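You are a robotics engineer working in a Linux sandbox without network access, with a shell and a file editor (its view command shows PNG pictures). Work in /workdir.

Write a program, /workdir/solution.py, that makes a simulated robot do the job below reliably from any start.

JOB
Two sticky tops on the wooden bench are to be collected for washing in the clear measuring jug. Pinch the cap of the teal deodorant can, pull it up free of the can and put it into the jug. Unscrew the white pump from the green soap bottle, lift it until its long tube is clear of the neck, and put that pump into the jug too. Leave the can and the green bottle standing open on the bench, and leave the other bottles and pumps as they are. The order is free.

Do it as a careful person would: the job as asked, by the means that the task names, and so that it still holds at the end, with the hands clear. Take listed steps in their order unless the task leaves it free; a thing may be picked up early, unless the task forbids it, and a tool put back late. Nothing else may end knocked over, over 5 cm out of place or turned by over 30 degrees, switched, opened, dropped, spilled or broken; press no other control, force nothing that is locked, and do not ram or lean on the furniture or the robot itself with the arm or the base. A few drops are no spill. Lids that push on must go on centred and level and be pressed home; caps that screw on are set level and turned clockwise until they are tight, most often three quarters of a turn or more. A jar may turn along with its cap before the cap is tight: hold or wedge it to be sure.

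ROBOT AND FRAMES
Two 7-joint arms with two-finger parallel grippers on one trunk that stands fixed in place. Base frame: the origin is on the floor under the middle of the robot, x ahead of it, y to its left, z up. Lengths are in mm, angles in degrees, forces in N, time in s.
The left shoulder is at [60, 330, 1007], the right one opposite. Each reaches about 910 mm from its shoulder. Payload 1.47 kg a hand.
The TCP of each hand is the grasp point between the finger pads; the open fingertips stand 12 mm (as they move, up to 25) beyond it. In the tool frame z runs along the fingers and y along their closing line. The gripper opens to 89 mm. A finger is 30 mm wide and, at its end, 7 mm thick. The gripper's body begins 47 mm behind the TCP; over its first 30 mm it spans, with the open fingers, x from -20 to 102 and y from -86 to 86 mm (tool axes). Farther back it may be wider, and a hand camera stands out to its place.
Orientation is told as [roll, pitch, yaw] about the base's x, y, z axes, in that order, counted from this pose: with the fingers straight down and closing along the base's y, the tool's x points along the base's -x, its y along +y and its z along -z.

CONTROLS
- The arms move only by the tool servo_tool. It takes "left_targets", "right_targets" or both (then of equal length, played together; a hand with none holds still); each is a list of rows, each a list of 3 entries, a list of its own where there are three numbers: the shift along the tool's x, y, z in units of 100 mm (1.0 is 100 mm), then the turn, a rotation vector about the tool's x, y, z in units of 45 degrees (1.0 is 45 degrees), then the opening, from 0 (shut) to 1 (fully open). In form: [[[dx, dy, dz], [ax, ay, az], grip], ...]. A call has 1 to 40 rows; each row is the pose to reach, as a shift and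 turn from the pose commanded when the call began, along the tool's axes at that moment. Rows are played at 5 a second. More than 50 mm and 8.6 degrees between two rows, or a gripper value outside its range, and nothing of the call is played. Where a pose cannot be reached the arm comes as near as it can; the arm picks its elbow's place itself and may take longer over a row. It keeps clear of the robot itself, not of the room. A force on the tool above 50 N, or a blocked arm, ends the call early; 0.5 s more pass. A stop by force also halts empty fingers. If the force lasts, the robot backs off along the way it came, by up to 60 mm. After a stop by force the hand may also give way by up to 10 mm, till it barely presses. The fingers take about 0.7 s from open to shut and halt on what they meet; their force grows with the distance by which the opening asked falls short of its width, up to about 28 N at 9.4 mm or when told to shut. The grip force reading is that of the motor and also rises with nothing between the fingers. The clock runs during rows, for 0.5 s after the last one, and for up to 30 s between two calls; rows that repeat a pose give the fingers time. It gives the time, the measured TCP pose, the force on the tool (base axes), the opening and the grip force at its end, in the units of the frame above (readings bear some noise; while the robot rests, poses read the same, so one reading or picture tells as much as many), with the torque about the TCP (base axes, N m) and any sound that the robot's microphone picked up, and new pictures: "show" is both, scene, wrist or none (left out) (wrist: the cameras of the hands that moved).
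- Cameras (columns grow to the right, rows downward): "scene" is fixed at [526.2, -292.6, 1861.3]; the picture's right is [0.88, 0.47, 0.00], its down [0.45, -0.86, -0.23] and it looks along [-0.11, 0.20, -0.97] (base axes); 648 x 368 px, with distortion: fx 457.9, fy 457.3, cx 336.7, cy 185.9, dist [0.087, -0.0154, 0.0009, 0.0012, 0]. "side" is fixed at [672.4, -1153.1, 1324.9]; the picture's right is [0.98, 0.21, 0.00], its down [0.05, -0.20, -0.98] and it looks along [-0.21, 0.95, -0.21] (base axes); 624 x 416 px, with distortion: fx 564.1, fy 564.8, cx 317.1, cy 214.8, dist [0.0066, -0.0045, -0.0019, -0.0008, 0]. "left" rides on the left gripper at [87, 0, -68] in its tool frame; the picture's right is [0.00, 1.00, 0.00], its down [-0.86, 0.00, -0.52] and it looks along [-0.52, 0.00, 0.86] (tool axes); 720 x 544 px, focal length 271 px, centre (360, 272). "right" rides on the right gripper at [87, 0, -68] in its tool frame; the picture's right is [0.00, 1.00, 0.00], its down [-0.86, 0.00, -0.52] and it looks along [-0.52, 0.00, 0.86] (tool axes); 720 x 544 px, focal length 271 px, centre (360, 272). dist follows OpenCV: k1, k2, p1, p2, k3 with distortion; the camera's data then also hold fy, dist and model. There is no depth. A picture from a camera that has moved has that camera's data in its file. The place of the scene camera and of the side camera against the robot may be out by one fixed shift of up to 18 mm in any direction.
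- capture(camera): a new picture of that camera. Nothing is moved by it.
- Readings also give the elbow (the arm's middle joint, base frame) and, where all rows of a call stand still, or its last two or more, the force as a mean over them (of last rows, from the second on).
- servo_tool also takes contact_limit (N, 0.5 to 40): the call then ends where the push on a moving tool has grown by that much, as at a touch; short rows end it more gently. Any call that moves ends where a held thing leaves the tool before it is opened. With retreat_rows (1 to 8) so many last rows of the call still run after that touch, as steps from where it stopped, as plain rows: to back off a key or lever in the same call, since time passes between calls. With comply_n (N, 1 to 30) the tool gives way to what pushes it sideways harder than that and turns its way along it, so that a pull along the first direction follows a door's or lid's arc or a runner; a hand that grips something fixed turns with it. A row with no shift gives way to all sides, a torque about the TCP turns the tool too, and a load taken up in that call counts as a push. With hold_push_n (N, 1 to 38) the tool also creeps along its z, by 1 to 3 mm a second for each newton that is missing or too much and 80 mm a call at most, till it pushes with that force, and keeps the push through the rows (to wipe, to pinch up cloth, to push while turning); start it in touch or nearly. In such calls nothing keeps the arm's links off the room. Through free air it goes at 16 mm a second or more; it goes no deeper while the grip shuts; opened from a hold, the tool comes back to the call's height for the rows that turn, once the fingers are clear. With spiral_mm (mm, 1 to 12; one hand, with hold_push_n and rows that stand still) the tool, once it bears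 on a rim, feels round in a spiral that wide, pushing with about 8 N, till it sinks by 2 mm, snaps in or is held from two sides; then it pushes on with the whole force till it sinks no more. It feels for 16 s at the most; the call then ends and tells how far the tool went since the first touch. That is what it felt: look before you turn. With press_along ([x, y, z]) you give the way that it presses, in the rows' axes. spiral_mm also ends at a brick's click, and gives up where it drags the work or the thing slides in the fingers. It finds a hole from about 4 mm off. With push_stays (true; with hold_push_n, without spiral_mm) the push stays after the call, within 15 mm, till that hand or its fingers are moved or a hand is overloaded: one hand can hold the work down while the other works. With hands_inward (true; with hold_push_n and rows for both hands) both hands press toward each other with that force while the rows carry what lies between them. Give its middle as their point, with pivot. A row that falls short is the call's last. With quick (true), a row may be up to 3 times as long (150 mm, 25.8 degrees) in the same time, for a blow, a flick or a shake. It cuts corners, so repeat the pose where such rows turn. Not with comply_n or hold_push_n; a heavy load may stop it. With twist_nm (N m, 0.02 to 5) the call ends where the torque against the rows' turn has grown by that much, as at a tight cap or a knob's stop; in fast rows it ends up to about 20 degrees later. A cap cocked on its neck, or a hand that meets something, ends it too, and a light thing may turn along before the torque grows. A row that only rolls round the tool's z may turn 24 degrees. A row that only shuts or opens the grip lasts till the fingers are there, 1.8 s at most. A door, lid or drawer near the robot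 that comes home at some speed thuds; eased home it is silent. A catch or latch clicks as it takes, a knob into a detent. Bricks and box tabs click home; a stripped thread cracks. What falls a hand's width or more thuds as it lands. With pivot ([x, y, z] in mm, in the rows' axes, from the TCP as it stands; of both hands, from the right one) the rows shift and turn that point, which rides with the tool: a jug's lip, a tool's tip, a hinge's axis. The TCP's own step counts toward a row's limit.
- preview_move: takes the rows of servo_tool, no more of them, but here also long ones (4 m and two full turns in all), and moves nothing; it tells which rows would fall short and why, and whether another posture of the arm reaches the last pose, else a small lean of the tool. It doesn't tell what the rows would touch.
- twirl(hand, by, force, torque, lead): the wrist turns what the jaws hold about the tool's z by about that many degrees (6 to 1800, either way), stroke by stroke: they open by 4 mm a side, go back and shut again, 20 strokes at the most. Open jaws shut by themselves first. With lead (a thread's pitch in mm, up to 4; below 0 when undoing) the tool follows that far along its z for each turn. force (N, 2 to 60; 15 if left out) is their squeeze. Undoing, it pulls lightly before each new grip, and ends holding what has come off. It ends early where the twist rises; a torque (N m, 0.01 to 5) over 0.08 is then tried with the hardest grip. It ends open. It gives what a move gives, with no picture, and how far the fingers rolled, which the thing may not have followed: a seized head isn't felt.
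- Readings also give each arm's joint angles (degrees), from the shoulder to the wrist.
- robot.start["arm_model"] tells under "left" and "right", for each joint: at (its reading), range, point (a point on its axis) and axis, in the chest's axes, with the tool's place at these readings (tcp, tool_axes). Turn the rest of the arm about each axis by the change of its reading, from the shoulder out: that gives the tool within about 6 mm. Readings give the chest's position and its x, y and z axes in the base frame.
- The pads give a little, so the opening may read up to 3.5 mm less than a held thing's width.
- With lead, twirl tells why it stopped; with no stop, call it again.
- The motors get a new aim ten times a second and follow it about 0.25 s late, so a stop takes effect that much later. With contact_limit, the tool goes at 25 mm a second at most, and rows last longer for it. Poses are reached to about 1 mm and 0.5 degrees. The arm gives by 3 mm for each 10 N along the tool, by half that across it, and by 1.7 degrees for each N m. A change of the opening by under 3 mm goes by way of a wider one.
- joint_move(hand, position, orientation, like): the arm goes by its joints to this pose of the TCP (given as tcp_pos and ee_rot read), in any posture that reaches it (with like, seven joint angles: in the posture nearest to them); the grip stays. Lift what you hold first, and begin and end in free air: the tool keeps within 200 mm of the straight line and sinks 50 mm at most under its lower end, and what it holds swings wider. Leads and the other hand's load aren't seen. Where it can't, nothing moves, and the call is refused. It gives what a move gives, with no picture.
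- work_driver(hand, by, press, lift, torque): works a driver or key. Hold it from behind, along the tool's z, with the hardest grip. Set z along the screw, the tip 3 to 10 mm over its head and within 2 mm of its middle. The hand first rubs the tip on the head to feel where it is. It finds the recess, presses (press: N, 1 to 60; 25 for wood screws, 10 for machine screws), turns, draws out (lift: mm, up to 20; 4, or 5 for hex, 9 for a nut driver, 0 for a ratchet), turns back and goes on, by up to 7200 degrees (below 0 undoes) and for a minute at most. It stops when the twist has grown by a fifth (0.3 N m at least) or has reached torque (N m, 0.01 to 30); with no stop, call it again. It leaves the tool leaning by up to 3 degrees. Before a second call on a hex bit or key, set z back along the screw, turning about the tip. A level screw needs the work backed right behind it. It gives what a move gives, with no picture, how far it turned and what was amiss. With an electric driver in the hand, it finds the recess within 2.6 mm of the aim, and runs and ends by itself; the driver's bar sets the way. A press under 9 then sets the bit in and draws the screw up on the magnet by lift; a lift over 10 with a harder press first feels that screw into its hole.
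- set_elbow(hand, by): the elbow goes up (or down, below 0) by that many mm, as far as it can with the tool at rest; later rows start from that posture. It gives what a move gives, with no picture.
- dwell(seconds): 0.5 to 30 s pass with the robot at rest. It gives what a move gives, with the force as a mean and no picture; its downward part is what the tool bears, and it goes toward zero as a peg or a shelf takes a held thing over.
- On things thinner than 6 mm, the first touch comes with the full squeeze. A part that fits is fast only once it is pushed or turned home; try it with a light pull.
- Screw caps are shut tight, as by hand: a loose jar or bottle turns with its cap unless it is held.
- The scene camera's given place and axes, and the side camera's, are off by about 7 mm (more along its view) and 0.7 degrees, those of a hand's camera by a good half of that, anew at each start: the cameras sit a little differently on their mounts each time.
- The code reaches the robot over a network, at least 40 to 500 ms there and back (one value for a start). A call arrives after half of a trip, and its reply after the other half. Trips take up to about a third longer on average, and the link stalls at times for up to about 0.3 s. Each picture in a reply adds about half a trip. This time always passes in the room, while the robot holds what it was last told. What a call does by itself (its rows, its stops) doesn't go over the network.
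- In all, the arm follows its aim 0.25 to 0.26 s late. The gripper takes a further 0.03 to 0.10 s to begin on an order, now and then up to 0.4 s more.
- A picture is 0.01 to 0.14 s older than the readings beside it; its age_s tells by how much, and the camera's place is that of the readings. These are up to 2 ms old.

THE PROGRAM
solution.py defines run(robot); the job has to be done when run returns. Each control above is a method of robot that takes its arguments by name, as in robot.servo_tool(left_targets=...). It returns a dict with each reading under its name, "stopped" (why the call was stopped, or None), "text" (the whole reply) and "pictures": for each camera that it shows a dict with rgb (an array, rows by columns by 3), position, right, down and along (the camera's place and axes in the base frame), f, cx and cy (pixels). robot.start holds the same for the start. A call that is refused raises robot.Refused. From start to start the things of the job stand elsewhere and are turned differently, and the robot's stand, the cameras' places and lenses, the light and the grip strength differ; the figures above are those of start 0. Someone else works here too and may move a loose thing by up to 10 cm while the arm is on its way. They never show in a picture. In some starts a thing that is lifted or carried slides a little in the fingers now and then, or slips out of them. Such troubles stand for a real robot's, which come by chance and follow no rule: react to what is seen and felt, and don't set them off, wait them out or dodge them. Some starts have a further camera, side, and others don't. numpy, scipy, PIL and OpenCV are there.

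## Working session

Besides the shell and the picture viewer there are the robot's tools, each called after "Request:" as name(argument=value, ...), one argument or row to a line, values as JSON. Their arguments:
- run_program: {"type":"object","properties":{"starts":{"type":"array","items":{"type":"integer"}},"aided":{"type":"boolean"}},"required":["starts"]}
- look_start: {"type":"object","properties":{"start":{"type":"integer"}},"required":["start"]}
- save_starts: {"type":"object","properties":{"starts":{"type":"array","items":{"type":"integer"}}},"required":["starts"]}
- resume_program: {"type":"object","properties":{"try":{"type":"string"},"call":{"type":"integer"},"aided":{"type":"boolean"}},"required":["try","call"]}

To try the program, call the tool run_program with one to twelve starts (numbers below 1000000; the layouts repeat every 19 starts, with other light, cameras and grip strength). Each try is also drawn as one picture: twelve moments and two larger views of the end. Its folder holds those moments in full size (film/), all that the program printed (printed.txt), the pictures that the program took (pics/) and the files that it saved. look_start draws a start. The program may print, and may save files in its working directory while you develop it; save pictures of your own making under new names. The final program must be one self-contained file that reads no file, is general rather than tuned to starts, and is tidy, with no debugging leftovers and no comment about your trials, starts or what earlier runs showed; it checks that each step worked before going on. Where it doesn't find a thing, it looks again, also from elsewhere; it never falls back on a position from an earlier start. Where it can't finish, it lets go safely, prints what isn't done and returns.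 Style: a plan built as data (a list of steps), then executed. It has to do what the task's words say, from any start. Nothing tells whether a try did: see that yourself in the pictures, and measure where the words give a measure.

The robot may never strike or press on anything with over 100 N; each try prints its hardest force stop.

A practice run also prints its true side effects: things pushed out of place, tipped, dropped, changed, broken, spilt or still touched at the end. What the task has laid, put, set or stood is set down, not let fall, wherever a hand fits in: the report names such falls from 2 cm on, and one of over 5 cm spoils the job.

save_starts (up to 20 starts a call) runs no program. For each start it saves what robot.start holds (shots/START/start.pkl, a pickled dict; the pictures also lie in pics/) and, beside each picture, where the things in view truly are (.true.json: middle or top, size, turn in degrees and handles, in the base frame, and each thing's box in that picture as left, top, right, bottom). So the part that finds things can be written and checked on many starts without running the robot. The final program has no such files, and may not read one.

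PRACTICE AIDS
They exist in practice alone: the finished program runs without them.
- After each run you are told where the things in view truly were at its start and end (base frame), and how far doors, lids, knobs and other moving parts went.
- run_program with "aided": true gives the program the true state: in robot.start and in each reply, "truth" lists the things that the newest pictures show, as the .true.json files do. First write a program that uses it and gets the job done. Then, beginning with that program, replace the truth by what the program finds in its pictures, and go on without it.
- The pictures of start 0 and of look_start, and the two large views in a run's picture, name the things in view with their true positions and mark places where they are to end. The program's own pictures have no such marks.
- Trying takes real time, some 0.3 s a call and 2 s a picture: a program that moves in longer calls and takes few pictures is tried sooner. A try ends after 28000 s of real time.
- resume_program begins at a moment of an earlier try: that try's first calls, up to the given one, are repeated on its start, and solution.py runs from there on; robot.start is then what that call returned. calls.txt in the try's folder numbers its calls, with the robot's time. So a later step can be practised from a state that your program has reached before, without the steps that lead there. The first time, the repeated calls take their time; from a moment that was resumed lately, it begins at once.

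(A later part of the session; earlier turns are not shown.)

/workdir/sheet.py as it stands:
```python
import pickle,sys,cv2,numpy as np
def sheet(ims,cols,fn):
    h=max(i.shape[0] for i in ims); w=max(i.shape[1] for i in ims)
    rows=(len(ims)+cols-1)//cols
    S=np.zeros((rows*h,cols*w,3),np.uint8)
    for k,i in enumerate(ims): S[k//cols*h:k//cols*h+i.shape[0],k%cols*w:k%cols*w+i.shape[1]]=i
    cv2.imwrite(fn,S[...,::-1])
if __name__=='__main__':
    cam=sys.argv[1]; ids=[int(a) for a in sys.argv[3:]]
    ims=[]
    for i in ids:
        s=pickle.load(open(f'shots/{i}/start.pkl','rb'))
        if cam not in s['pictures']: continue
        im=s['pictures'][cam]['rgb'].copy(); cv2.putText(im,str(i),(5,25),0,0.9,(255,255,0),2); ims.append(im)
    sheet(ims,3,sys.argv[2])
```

View /workdir/v/a.png

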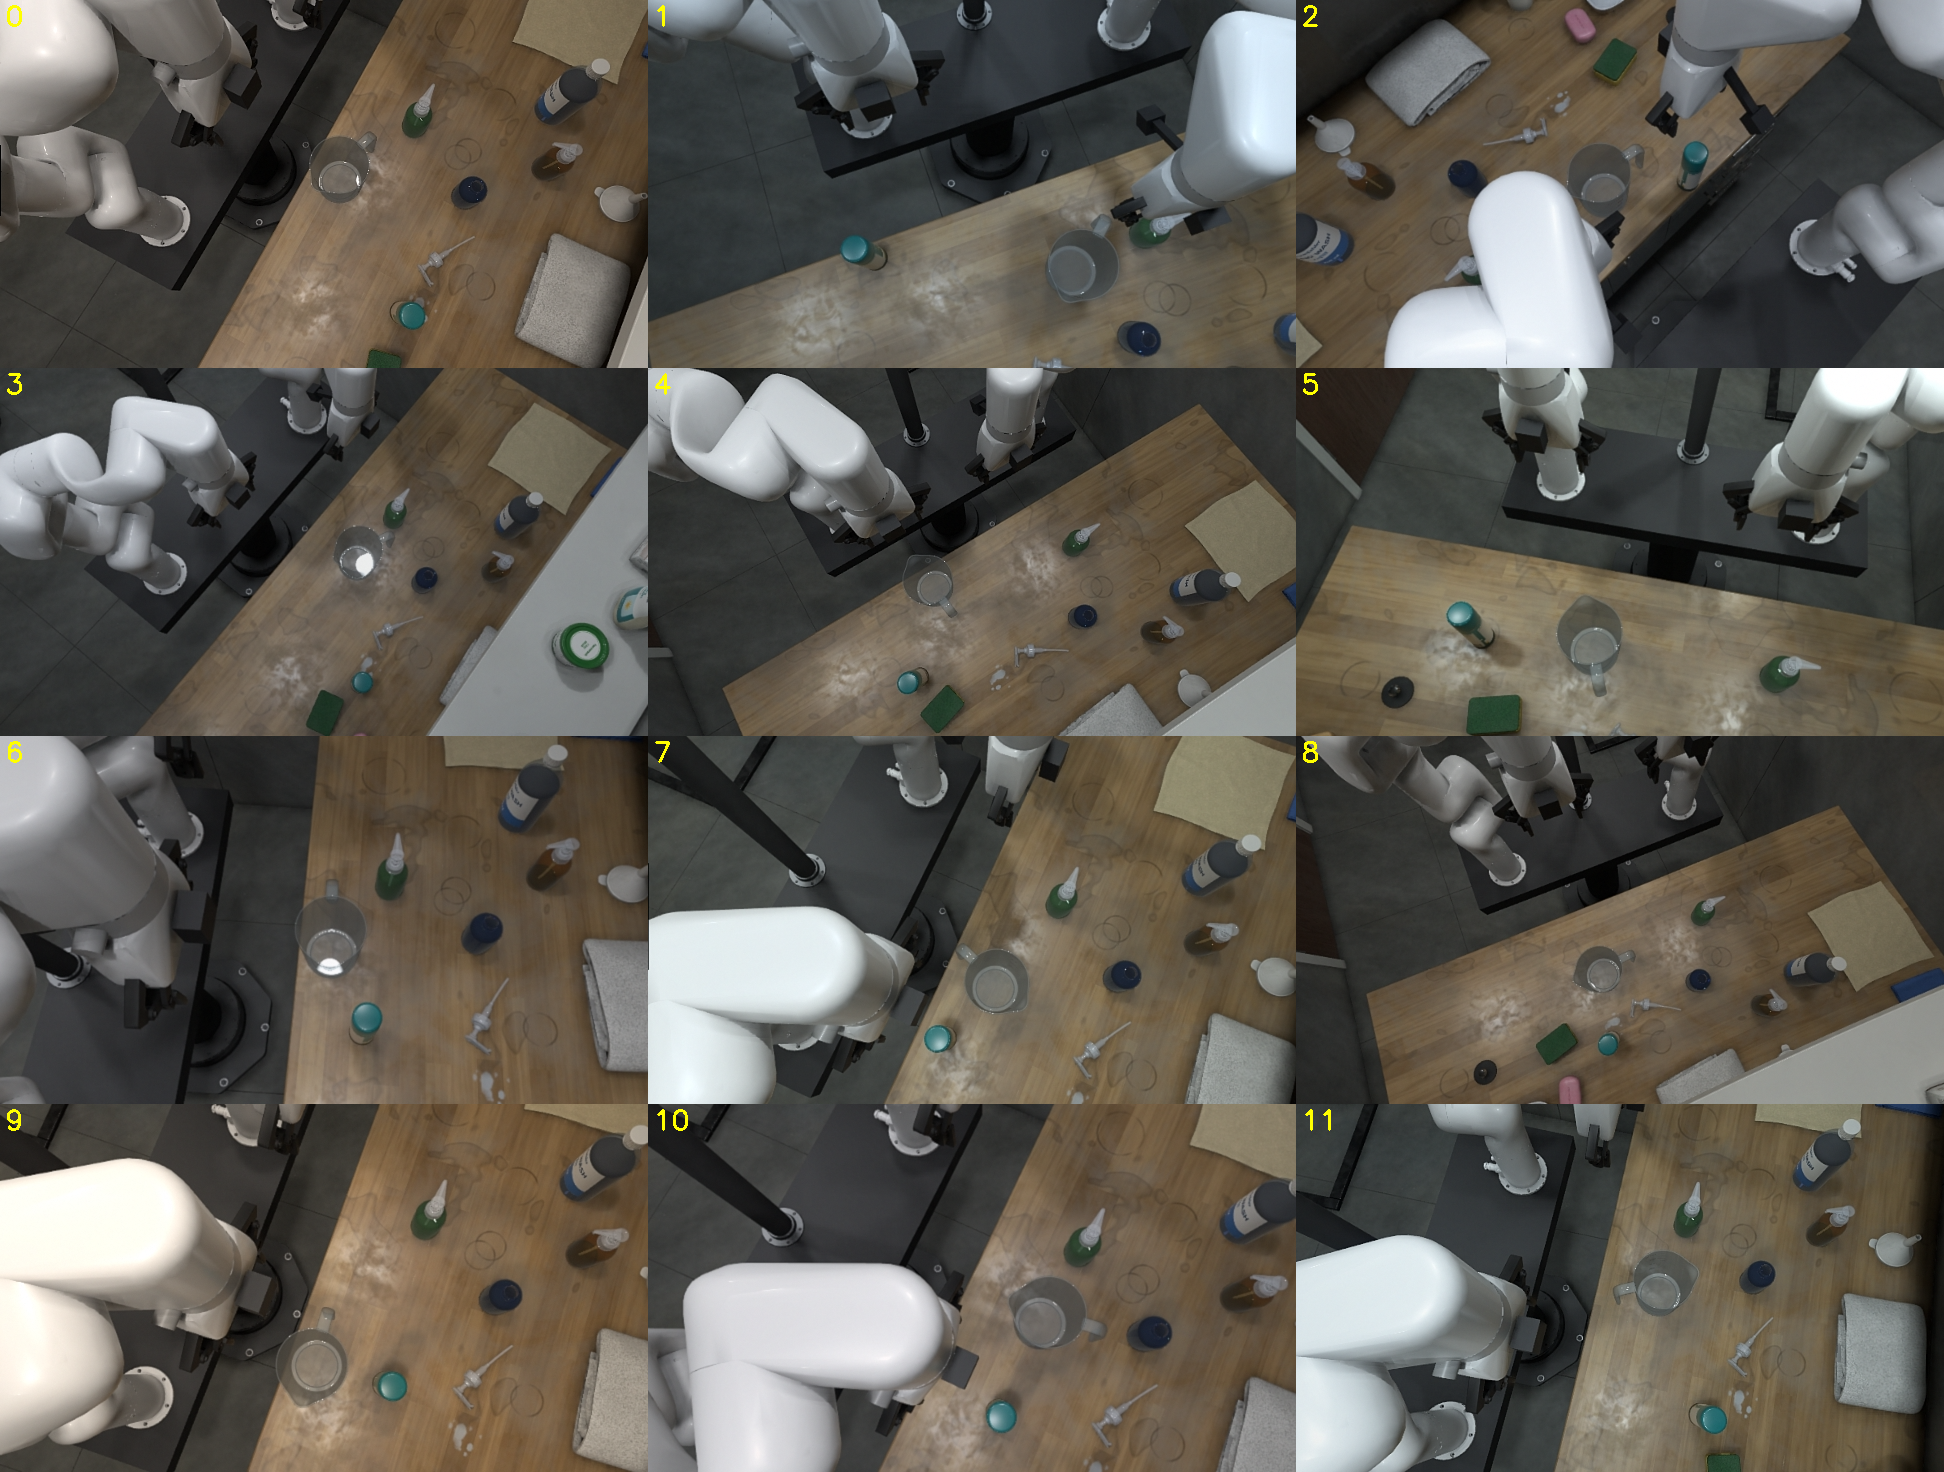

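View /workdir/v/b.png

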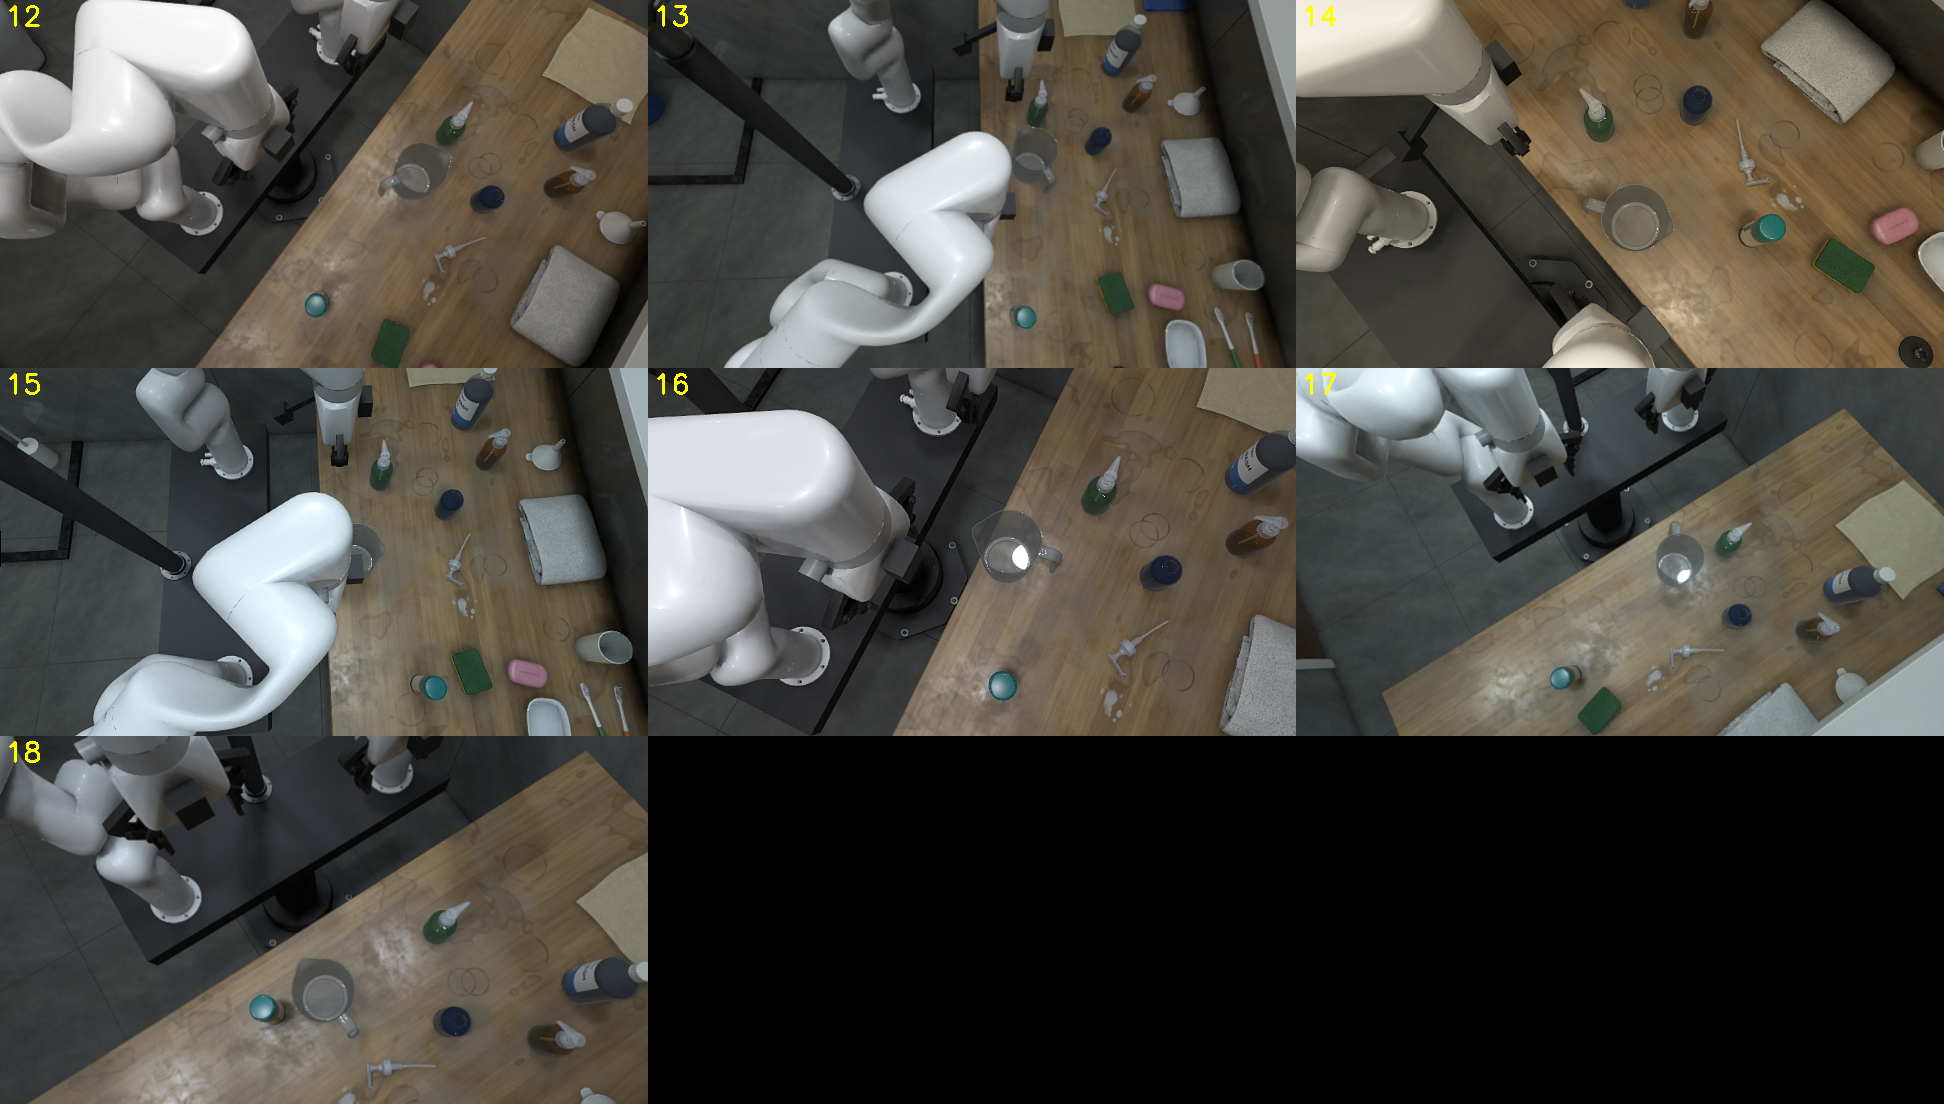

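```bash
cd /workdir; python3 sheet.py left v/a.png 1 2 4 6 10 17; python3 sheet.py side v/b.png 1 2 3 4 5 6 7 8 9
```

```text
(no output)
```

View /workdir/v/a.png

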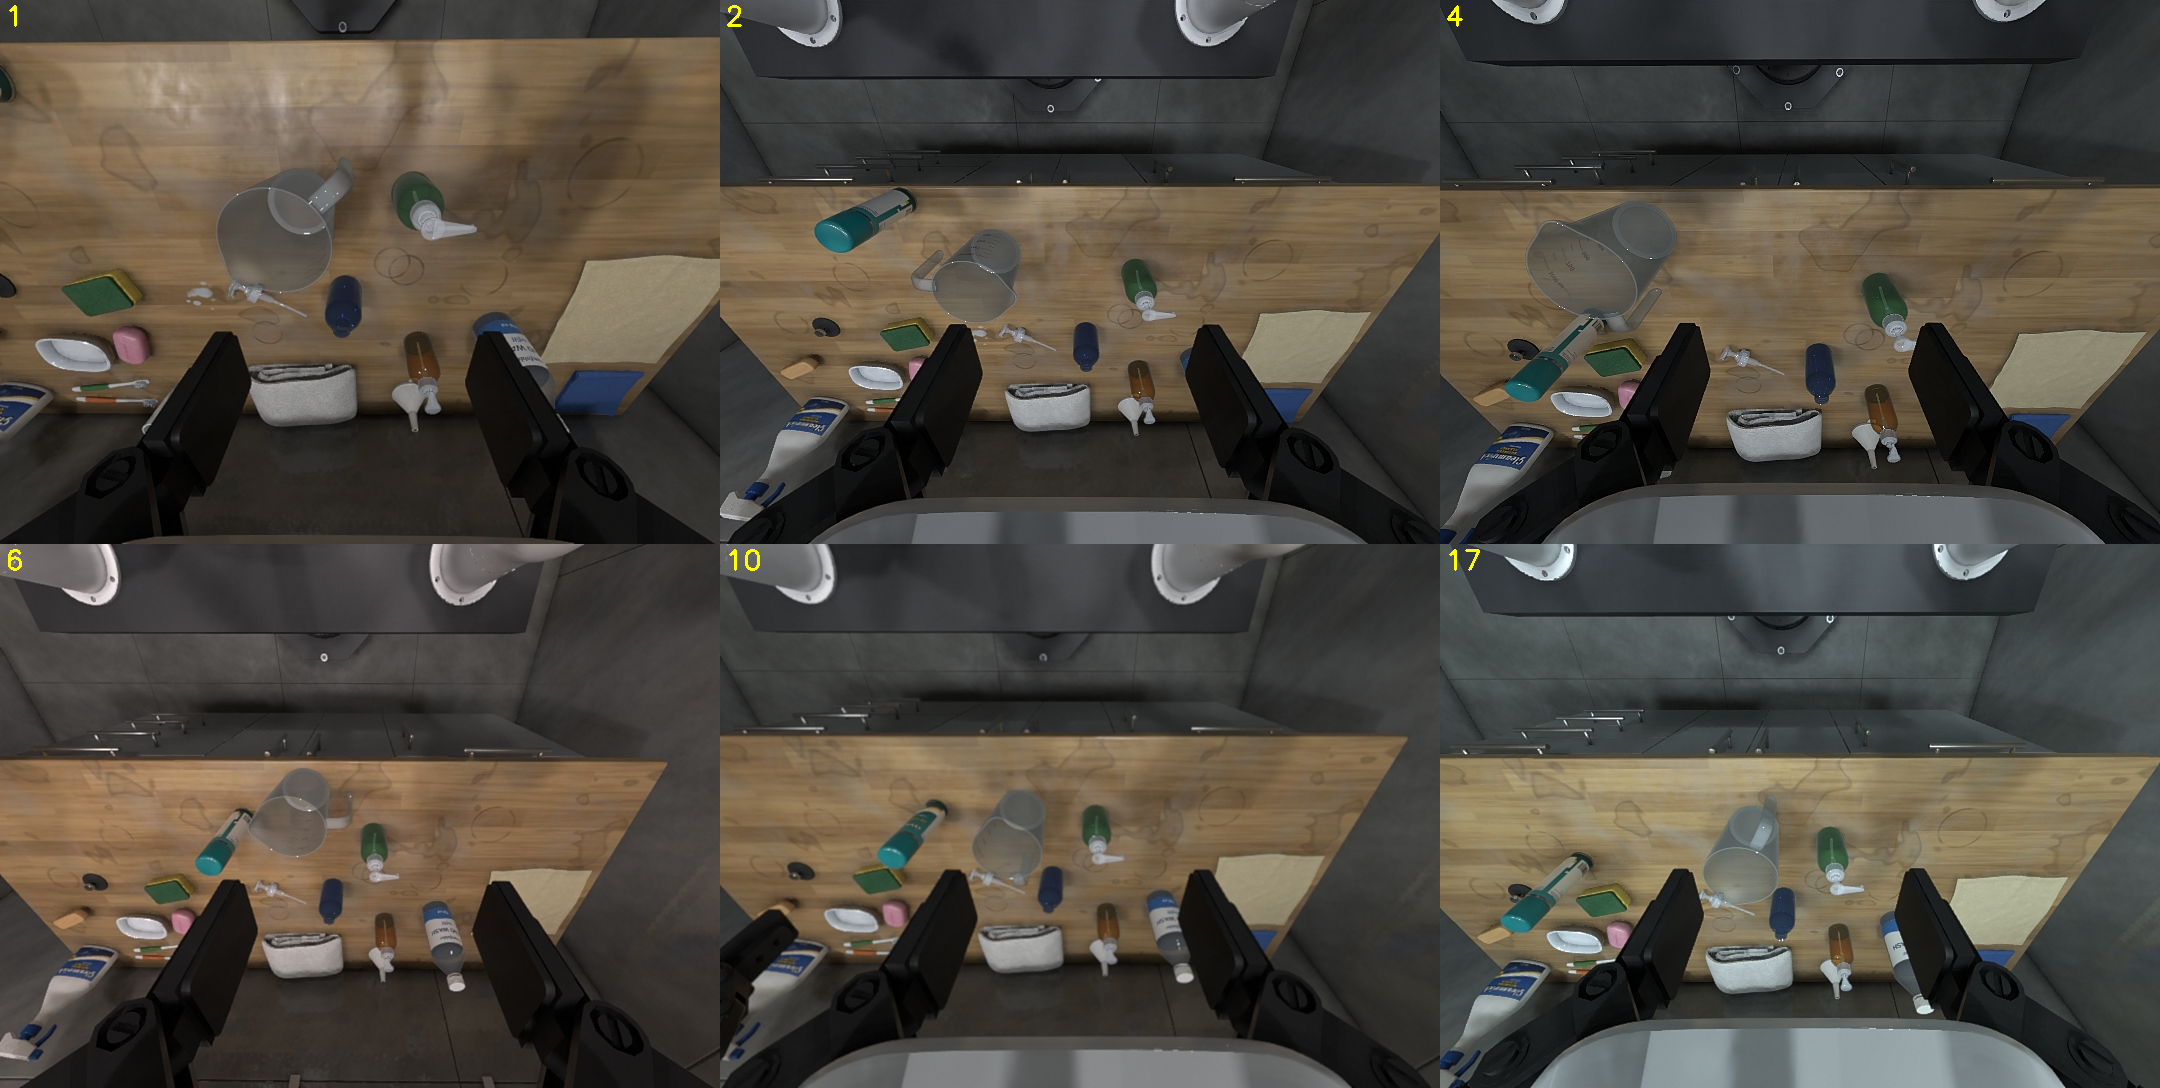

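View /workdir/v/b.png

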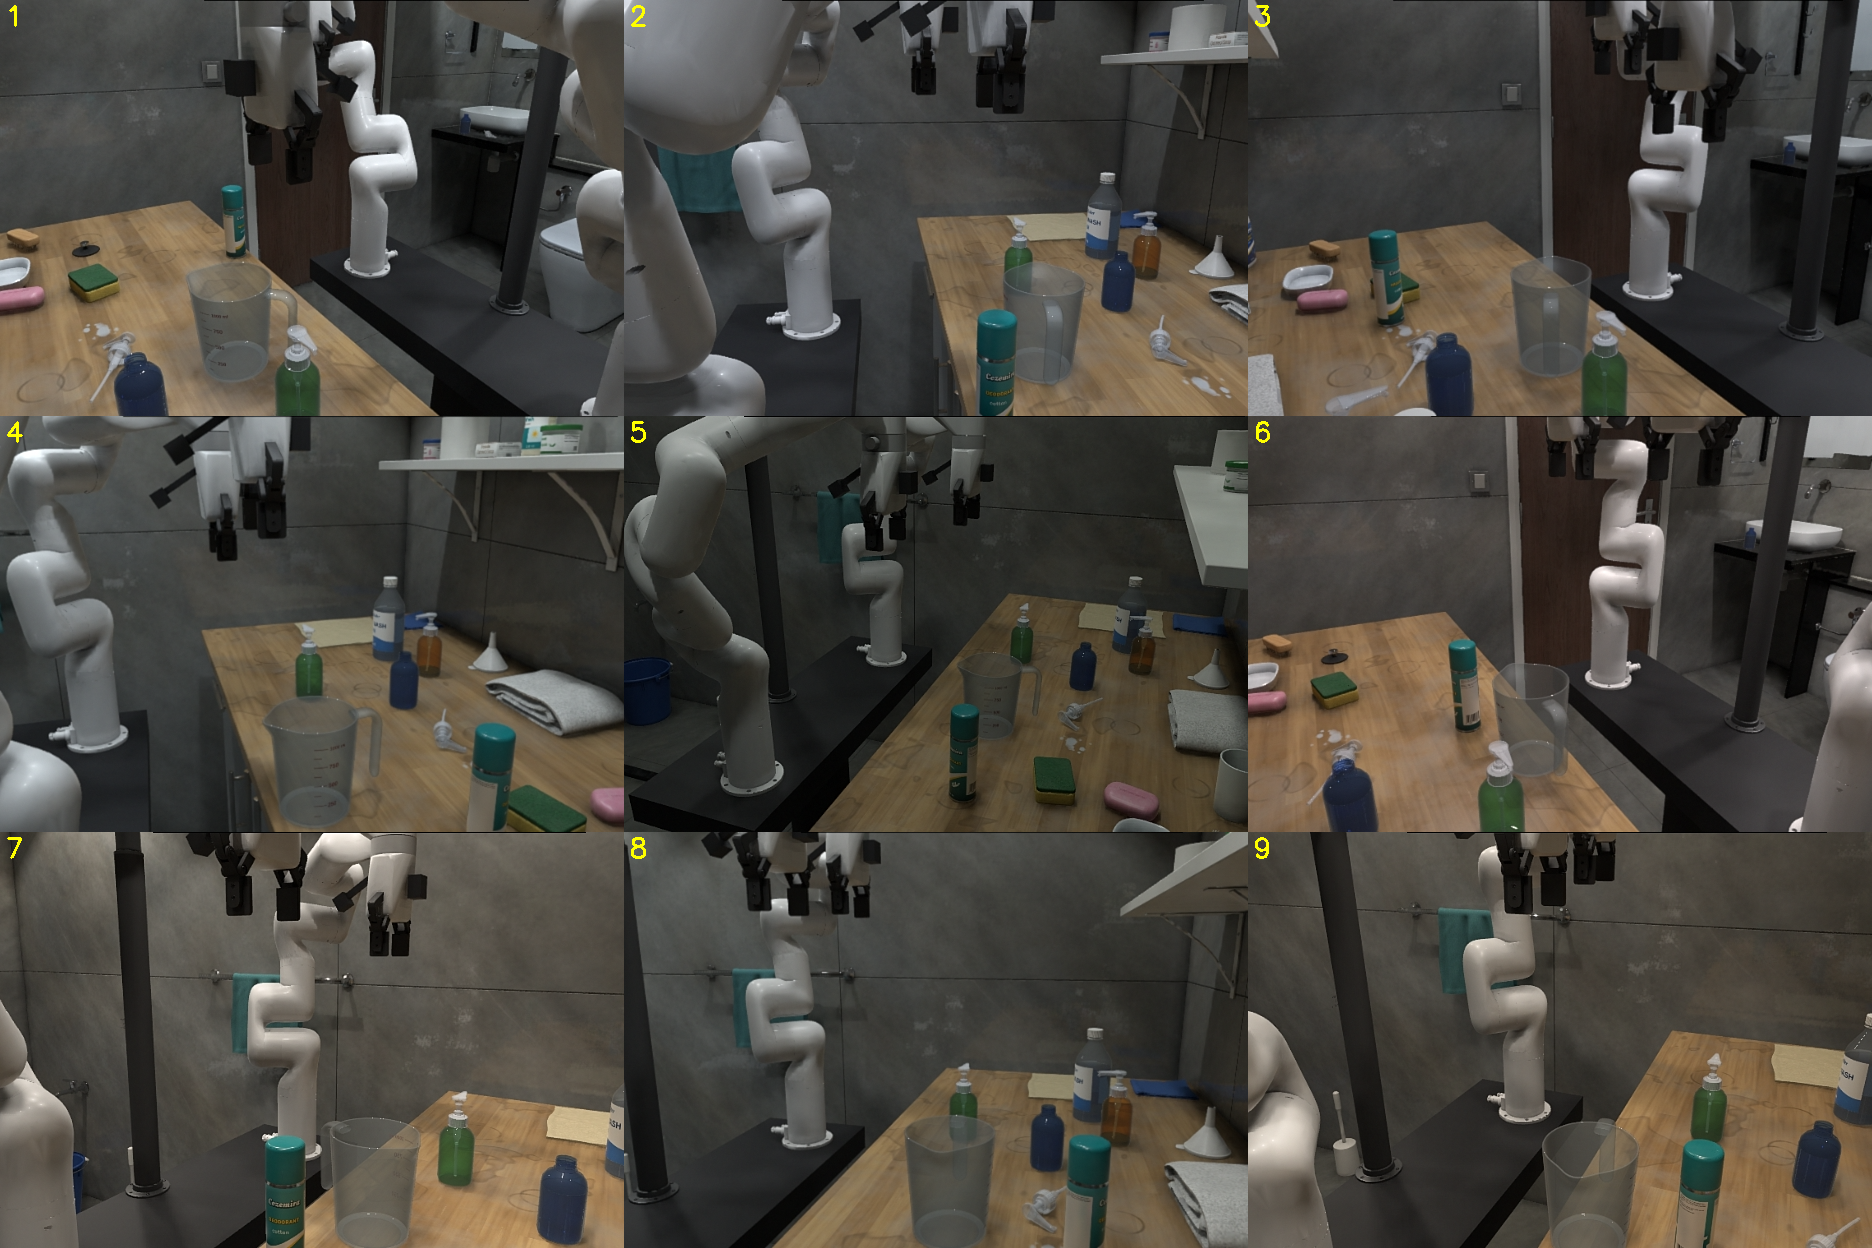

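```bash
cd /workdir; cat > lib0.py <<'E'
import numpy as np, cv2, pickle
from scipy.spatial.transform import Rotation as Rot
R0=np.diag([-1.,1,-1])
def rpy2R(r): return Rot.from_euler('xyz',r,degrees=True).as_matrix()@R0
def R2rpy(R): return Rot.from_matrix(R@R0).as_euler('xyz',degrees=True)
def down(yaw): return rpy2R([0,0,yaw])
def sideR(az,pitch,up=True):
    a,p=np.radians([az,pitch]); z=np.array([np.cos(a)*np.cos(p),np.sin(a)*np.cos(p),-np.sin(p)])
    x=np.array([np.cos(a)*np.sin(p),np.sin(a)*np.sin(p),np.cos(p)])*(1 if up else -1)
    return np.c_[x,np.cross(z,x),z]
class B:
    def __init__(s,robot):
        s.r=robot; s.last=dict(robot.start); s.g={h:min(1,s.last[h+'_grip_width']/88.7) for h in('left','right')}
        s.truth={}; s.upd(robot.start); s.n=0; s.log=[]
    def upd(s,o):
        s.last.update(o)
        t=o.get('truth')
        if t:
            for k in (t['things'] if isinstance(t,dict) else t): s.truth[k['name']]=k
        return o
    def pose(s,h): return np.array(s.last[h+'_tcp_pos'],float),rpy2R(s.last[h+'_ee_rot'])
    def say(s,tag,h):
        L=s.last; o='left' if h=='right' else 'right'
        print(tag,h,'t',L['time_s'],'p',L[h+'_tcp_pos'],'r',L[h+'_ee_rot'],'F',L[h+'_contact_force'],'M',L[h+'_moment'],'w',L[h+'_grip_width'],L[h+'_gripper_force'],'q',L[h+'_joint angles'],'| oF',L[o+'_contact_force'],L[o+'_moment'],L[o+'_grip_width'],'STOP '+str(L['stopped']) if L['stopped'] else '')
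        ex=[l for l in L['text'].split('\n') if not l.startswith(('left_','right_','time_s','chest'))]
        if ex: print('     ',ex)
    def go(s,h,p=None,R=None,g=None,step=30,ang=8,tag='go',**kw):
        for _ in range(4):
            p0,Ra=s.pose(h); pp=p0 if p is None else np.array(p,float); RR=Ra if R is None else R
            d=Ra.T@(pp-p0); rv=Rot.from_matrix(Ra.T@RR).as_rotvec(degrees=True)
            n=int(max(1,np.ceil(np.linalg.norm(d)/step),np.ceil(np.linalg.norm(rv)/ang)))
            if g is not None: s.g[h]=g
            rows=[[(d*k/n/100).tolist(),(rv*k/n/45).tolist(),s.g[h]] for k in range(1,min(n,40)+1)]
            s.upd(s.r.servo_tool(**{h+'_targets':rows},**kw)); s.say(tag,h)
            if n<=40 or s.last['stopped']: break
        return s.last
    def rel(s,h,d=(0,0,0),rv=(0,0,0),n=1,g=None,hold=0,tag='rel',**kw):
        if g is not None: s.g[h]=g
        d=np.array(d,float); rv=np.array(rv,float)
        rows=[[(d*k/n/100).tolist(),(rv*k/n/45).tolist(),s.g[h]] for k in list(range(1,n+1))+[n]*hold]
        s.upd(s.r.servo_tool(**{h+'_targets':rows},**kw)); s.say(tag,h); return s.last
    def jm(s,h,p,R,like=None):
        kw={} if like is None else {'like':[float(a) for a in like]}
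        s.upd(s.r.joint_move(hand=h,position=[float(a) for a in p],orientation=R2rpy(R).tolist(),**kw)); s.say('jm',h)
    def cap(s,c):
        o=s.upd(s.r.capture(camera=c)); return o['pictures'][c]
    def T(s,*names):
        for n in names:
            k=s.truth.get(n)
            if k: print('   T',{a:b for a,b in k.items() if a not in('box','size','handles','axis','moves','shut_open')})
E
cat > exp.py <<'E'
def run(robot):
    b=B(robot); print(robot.start['truth'])
    c=np.array(b.truth['lid']['centre']); bo=np.array(b.truth['soap bottle']['centre'])
    b.go('left',[bo[0],bo[1],1100],down(0)); b.cap('left')
    b.go('left',[bo[0]-10,bo[1],1030],down(0)); b.cap('left')
    b.go('left',[bo[0]-10,bo[1],1100],down(0))
    b.go('right',[c[0],c[1],1100],down(0)); b.cap('right')
    b.go('right',[c[0],c[1],1050]); b.cap('right')
    b.go('right',[c[0],c[1],1008],step=10); b.cap('right')
    b.rel('right',g=0,hold=2); b.cap('side'); b.cap('right')
    for i in range(6):
        b.rel('right',[0,0,-2],hold=2)
    b.cap('side'); b.T('lid','deodorant can')
    b.rel('right',[0,0,-10],n=2,hold=2)
    b.cap('side'); b.cap('right'); b.T('lid','deodorant can')
    b.rel('right',[0,0,22],n=8,hold=2,contact_limit=5)
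    b.rel('right',g=1,hold=2)
    b.rel('right',[0,0,-80],n=4)
E
cat lib0.py exp.py > solution.py
```

```text
(no output)
```

Request:
run_program(
  starts=[0],
  aided=true,
)

```text
start 0: the program ran to its end; ended at 31 s after 27 calls; force stops 0; side effects: none; picture: runs/002_start0/film.png
truly, at the start (base frame, mm): deodorant can middle [655.0, -259.0, 927.0], turned 15.0 degrees; lid middle [655.0, -259.0, 994.0], turned 15.0 degrees; measuring jug middle [412.0, -52.0, 922.0], turned 72.0 degrees; soap bottle middle [500.0, 130.0, 906.0], turned 90.0 degrees; soap pump middle [500.0, 130.0, 915.0], turned 90.0 degrees; soap pump head middle [500.0, 137.0, 990.0], slid to -0.0 (shut 0.0, open 12.0)
truly, at the end (base frame, mm): deodorant can middle [656.0, -259.0, 927.0], turned 14.0 degrees; lid middle [656.0, -259.0, 994.0], turned 14.0 degrees; measuring jug middle [412.0, -52.0, 922.0], turned 72.0 degrees; soap bottle middle [500.0, 130.0, 906.0], turned 90.0 degrees; soap pump middle [500.0, 130.0, 915.0], turned 90.0 degrees; soap pump head middle [500.0, 137.0, 990.0], slid to -0.0 (shut 0.0, open 12.0); pump sleeve middle [500.0, 130.0, 970.0], turned to -0.0 degrees (shut 0.0, open 360.0); soap pump head middle [660.0, -160.0, 864.0], slid to -0.0 (shut 0.0, open 12.0); sponge middle [670.0, -390.0, 866.0]; soap pump middle [692.0, -91.0, 866.0], turned -30.0 degrees; soap bottle middle [670.0, 30.0, 906.0], turned -90.0 degrees; bar of soap middle [800.0, -400.0, 865.0], turned 165.0 degrees; soap pump head middle [793.0, 169.0, 990.0], slid to -0.0 (shut 0.0, open 12.0); bottle cap middle [760.0, 310.0, 1048.0], turned -100.0 degrees; soap pump middle [800.0, 170.0, 915.0], turned -170.0 degrees; soap refill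 bottle middle [760.0, 310.0, 951.0], turned -100.0 degrees
truly, parts that move: soap pump head slides from 0 (shut) to 12 (open) mm: -0 at the start, -0 to -0 on the way, -0 at the end; pump sleeve turns from 0 (shut) to 360 (open) degrees: -0 at the start, -0 to -0 on the way, -0 at the end
["right joints allow a turn about the tool's z of: [360.0, 0.0]"]
rel right t 20.0 p [654.1, -260.2, 1015.3] r [0.0, 0.0, 0.0] F [0.2, -0.3, -1.1] M [0.02, -0.03, -0.01] w 47.6 27.6 q [12.7, 25.1, -8.2, 75.9, 3.5, 79.3, -175.4] | oF [0.2, 0.2, -0.4] [0.02, 0.02, 0.0] 88.7 
      ["right joints allow a turn about the tool's z of: [360.0, 0.0]"]
rel right t 21.2 p [654.8, -259.7, 1017.4] r [0.0, 0.0, 0.0] F [0.7, 0.5, -1.2] M [-0.03, 0.03, -0.01] w 47.6 27.4 q [12.7, 25.4, -8.2, 75.2, 3.5, 79.7, -175.3] | oF [-0.2, -0.1, 0.2] [-0.02, -0.03, -0.01] 88.7 
      ["right joints allow a turn about the tool's z of: [360.0, 0.0]"]
rel right t 22.5 p [654.7, -259.9, 1020.1] r [0.0, 0.0, 0.0] F [-0.5, -0.2, -0.9] M [-0.01, -0.02, 0.03] w 47.6 27.8 q [12.7, 25.4, -8.1, 74.8, 3.5, 80.1, -175.3] | oF [-0.3, 0.5, -0.9] [-0.02, -0.04, 0.01] 88.7 
      ["right joints allow a turn about the tool's z of: [360.0, 0.0]"]
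   T {'name': 'lid', 'centre': [656.0, -260.0, 1006.0], 'yaw': 15.0, 'tilt': 1, 'foot_top_z': [984.0, 1028.0]}
   T {'name': 'deodorant can', 'centre': [656.0, -259.0, 939.0], 'yaw': 15.0, 'tilt': 1, 'foot_top_z': [862.0, 1016.0]}
rel right t 24.2 p [655.0, -260.8, 1029.9] r [0.0, 0.0, 0.0] F [0.7, 1.5, 0.1] M [-0.02, -0.02, -0.01] w 47.6 28.1 q [12.4, 25.5, -8.0, 72.9, 3.5, 81.8, -175.4] | oF [0.3, -0.3, 0.2] [0.01, 0.0, -0.02] 88.7 
      ["right joints allow a turn about the tool's z of: [360.0, 0.0]"]
   T {'name': 'lid', 'centre': [656.0, -261.0, 1016.0], 'yaw': 15.0, 'tilt': 1, 'foot_top_z': [994.0, 1038.0]}
   T {'name': 'deodorant can', 'centre': [656.0, -260.0, 949.0], 'yaw': 15.0, 'tilt': 1, 'foot_top_z': [872.0, 1026.0]}
rel right t 27.4 p [654.8, -260.4, 1008.7] r [0.0, 0.0, 0.0] F [-0.5, -0.4, -1.6] M [0.02, 0.01, -0.01] w 47.6 27.5 q [12.4, 25.3, -7.8, 76.7, 3.4, 78.3, -175.3] | oF [0.3, -0.6, 0.1] [-0.03, -0.01, 0.0] 88.7 
      ["right joints allow a turn about the tool's z of: [360.0, 0.0]"]
rel right t 29.0 p [654.9, -260.4, 1008.9] r [0.0, 0.0, 0.0] F [0.9, 0.8, -1.0] M [-0.02, -0.01, 0.01] w 88.4 0.0 q [12.4, 25.3, -7.8, 76.7, 3.4, 78.2, -175.3] | oF [0.2, -0.3, 0.6] [-0.02, 0.01, 0.01] 88.7 
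      ["right joints allow a turn about the tool's z of: [360.0, 0.0]"]
rel right t 30.5 p [654.2, -259.6, 1088.6] r [0.0, 0.0, 0.0] F [0.5, 0.4, -0.1] M [0.04, 0.01, -0.04] w 88.4 0.0 q [11.1, 28.1, -6.9, 59.3, 3.3, 92.8, -174.9] | oF [0.2, -0.4, -0.1] [-0.01, 0.01, -0.01] 88.7 
      ["right joints allow a turn about the tool's z of: [360.0, 0.0]"]
```

```bash
cd /workdir; ls runs/002_start0 runs/002_start0/pics | head -60; grep -v "joints allow" runs/002_start0/printed.txt | cut -c1-230 | head -20; cat runs/002_start0/calls.txt | head -12; python3 - <<'E'
import cv2,glob
from sheet import sheet
f=sorted(glob.glob('runs/002_start0/pics/*left.png')+glob.glob('runs/002_start0/pics/*right.png'))
print(f)
sheet([cv2.imread(a)[...,::-1] for a in f if '000_' not in a][:6],3,'v/a.png')
E
```

```text
runs/002_start0:
calls.txt
film
film.png
pics
printed.txt
solution.py

runs/002_start0/pics:
000_left.json
000_left.png
000_right.json
000_right.png
000_scene.json
000_scene.png
000_side.json
000_side.png
002_left.json
002_left.png
004_left.json
004_left.png
008_right.json
008_right.png
011_right.json
011_right.png
013_right.json
013_right.png
015_side.json
015_side.png
016_right.json
016_right.png
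025_side.json
025_side.png
027_side.json
027_side.png
028_right.json
028_right.png
[{'name': 'deodorant can', 'centre': [655.0, -259.0, 927.0], 'size': [48.0, 48.0, 154.0], 'yaw': 15.0, 'tilt': 0, 'foot_top_z': [850.0, 1004.0]}, {'name': 'lid', 'centre': [655.0, -259.0, 994.0], 'size': [48.0, 48.0, 43.0], 'yaw':
go left t 2.5 p [499.8, 131.9, 1100.4] r [0.0, 0.0, 0.0] F [-0.7, -0.6, 1.3] M [0.02, -0.01, 0.0] w 88.7 0.0 q [31.7, 1.2, -7.6, 93.6, 0.2, 85.2, -155.9] | oF [-0.5, 0.6, -0.2] [0.01, -0.04, 0.0] 88.9 
go left t 4.0 p [489.6, 128.4, 1029.1] r [0.0, 0.0, 0.0] F [0.0, 0.9, -0.3] M [-0.04, -0.01, -0.01] w 88.7 0.1 q [31.8, -0.8, -6.6, 107.6, -0.1, 73.2, -154.8] | oF [0.1, 0.1, 0.1] [0.02, 0.01, -0.04] 88.9 
go left t 5.5 p [490.2, 130.2, 1100.1] r [0.0, 0.0, 0.0] F [-0.2, -0.4, -0.8] M [-0.01, 0.01, 0.02] w 88.7 0.1 q [31.3, -0.5, -6.4, 95.6, 0.0, 84.8, -155.1] | oF [0.3, 0.2, -0.1] [0.0, -0.01, -0.01] 88.9 
go right t 9.3 p [656.2, -259.1, 1099.1] r [0.0, 0.1, 0.0] F [-0.4, 0.1, -0.9] M [0.0, 0.03, 0.01] w 88.9 0.1 q [12.1, 30.1, -9.1, 54.4, 4.6, 95.9, -175.4] | oF [0.1, -0.6, 0.0] [-0.02, 0.02, -0.03] 88.7 
go right t 10.6 p [654.3, -257.5, 1050.5] r [0.0, 0.0, 0.0] F [1.1, 0.2, -0.1] M [-0.02, -0.02, -0.01] w 88.9 0.1 q [13.0, 26.1, -8.7, 68.8, 3.8, 85.4, -175.2] | oF [0.5, 0.0, -0.2] [0.0, 0.04, 0.01] 88.7 
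go right t 12.6 p [653.8, -260.3, 1008.1] r [0.0, 0.0, 0.0] F [-0.4, -0.4, -0.4] M [0.0, -0.02, 0.03] w 88.9 0.1 q [12.8, 25.1, -8.3, 77.1, 3.6, 78.1, -175.4] | oF [0.5, -0.2, -0.5] [-0.02, -0.02, 0.0] 88.7 
rel right t 14.4 p [654.0, -260.2, 1008.3] r [0.0, 0.0, 0.0] F [-1.3, 1.1, -0.3] M [-0.01, -0.03, -0.03] w 47.6 27.8 q [12.8, 25.1, -8.3, 77.1, 3.6, 78.0, -175.4] | oF [0.0, -0.7, 0.4] [0.03, 0.03, 0.02] 88.7 
rel right t 16.2 p [654.0, -260.1, 1008.8] r [0.0, 0.0, 0.0] F [0.1, -0.3, -1.8] M [0.03, 0.03, -0.02] w 47.6 27.8 q [12.8, 25.1, -8.3, 77.0, 3.6, 78.2, -175.4] | oF [0.1, 0.2, -0.4] [0.01, 0.03, -0.01] 88.7 
rel right t 17.5 p [654.1, -260.2, 1011.5] r [0.0, 0.0, 0.0] F [-0.1, -0.3, -0.5] M [-0.01, -0.02, 0.0] w 47.6 28.2 q [12.8, 25.1, -8.2, 76.6, 3.6, 78.6, -175.4] | oF [1.1, -0.1, 0.3] [0.0, 0.0, -0.01] 88.7 
rel right t 18.7 p [653.9, -260.3, 1012.9] r [0.0, 0.0, 0.0] F [-0.2, 0.2, -1.5] M [0.01, 0.02, -0.03] w 47.6 28.0 q [12.8, 25.1, -8.2, 76.3, 3.5, 78.8, -175.4] | oF [0.0, -0.4, 1.2] [0.01, 0.0, 0.03] 88.7 
rel right t 20.0 p [654.1, -260.2, 1015.3] r [0.0, 0.0, 0.0] F [0.2, -0.3, -1.1] M [0.02, -0.03, -0.01] w 47.6 27.6 q [12.7, 25.1, -8.2, 75.9, 3.5, 79.3, -175.4] | oF [0.2, 0.2, -0.4] [0.02, 0.02, 0.0] 88.7 
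rel right t 21.2 p [654.8, -259.7, 1017.4] r [0.0, 0.0, 0.0] F [0.7, 0.5, -1.2] M [-0.03, 0.03, -0.01] w 47.6 27.4 q [12.7, 25.4, -8.2, 75.2, 3.5, 79.7, -175.3] | oF [-0.2, -0.1, 0.2] [-0.02, -0.03, -0.01] 88.7 
rel right t 22.5 p [654.7, -259.9, 1020.1] r [0.0, 0.0, 0.0] F [-0.5, -0.2, -0.9] M [-0.01, -0.02, 0.03] w 47.6 27.8 q [12.7, 25.4, -8.1, 74.8, 3.5, 80.1, -175.3] | oF [-0.3, 0.5, -0.9] [-0.02, -0.04, 0.01] 88.7 
   T {'name': 'lid', 'centre': [656.0, -260.0, 1006.0], 'yaw': 15.0, 'tilt': 1, 'foot_top_z': [984.0, 1028.0]}
   T {'name': 'deodorant can', 'centre': [656.0, -259.0, 939.0], 'yaw': 15.0, 'tilt': 1, 'foot_top_z': [862.0, 1016.0]}
rel right t 24.2 p [655.0, -260.8, 1029.9] r [0.0, 0.0, 0.0] F [0.7, 1.5, 0.1] M [-0.02, -0.02, -0.01] w 47.6 28.1 q [12.4, 25.5, -8.0, 72.9, 3.5, 81.8, -175.4] | oF [0.3, -0.3, 0.2] [0.01, 0.0, -0.02] 88.7 
   T {'name': 'lid', 'centre': [656.0, -261.0, 1016.0], 'yaw': 15.0, 'tilt': 1, 'foot_top_z': [994.0, 1038.0]}
   T {'name': 'deodorant can', 'centre': [656.0, -260.0, 949.0], 'yaw': 15.0, 'tilt': 1, 'foot_top_z': [872.0, 1026.0]}
rel right t 27.4 p [654.8, -260.4, 1008.7] r [0.0, 0.0, 0.0] F [-0.5, -0.4, -1.6] M [0.02, 0.01, -0.01] w 47.6 27.5 q [12.4, 25.3, -7.8, 76.7, 3.4, 78.3, -175.3] | oF [0.3, -0.6, 0.1] [-0.03, -0.01, 0.0] 88.7 
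1 2.5 s servo_tool
2 2.6 s capture
3 4.0 s servo_tool
4 4.1 s capture
5 5.5 s servo_tool
6 9.3 s servo_tool
7 9.4 s capture
8 10.6 s servo_tool
9 10.8 s capture
10 12.6 s servo_tool
11 12.7 s capture
12 14.4 s servo_tool
['runs/002_start0/pics/000_left.png', 'runs/002_start0/pics/000_right.png', 'runs/002_start0/pics/002_left.png', 'runs/002_start0/pics/004_left.png', 'runs/002_start0/pics/008_right.png', 'runs/002_start0/pics/011_right.png', 'runs/002_start0/pics/013_right.png', 'runs/002_start0/pics/016_right.png', 'runs/002_start0/pics/028_right.png']
```

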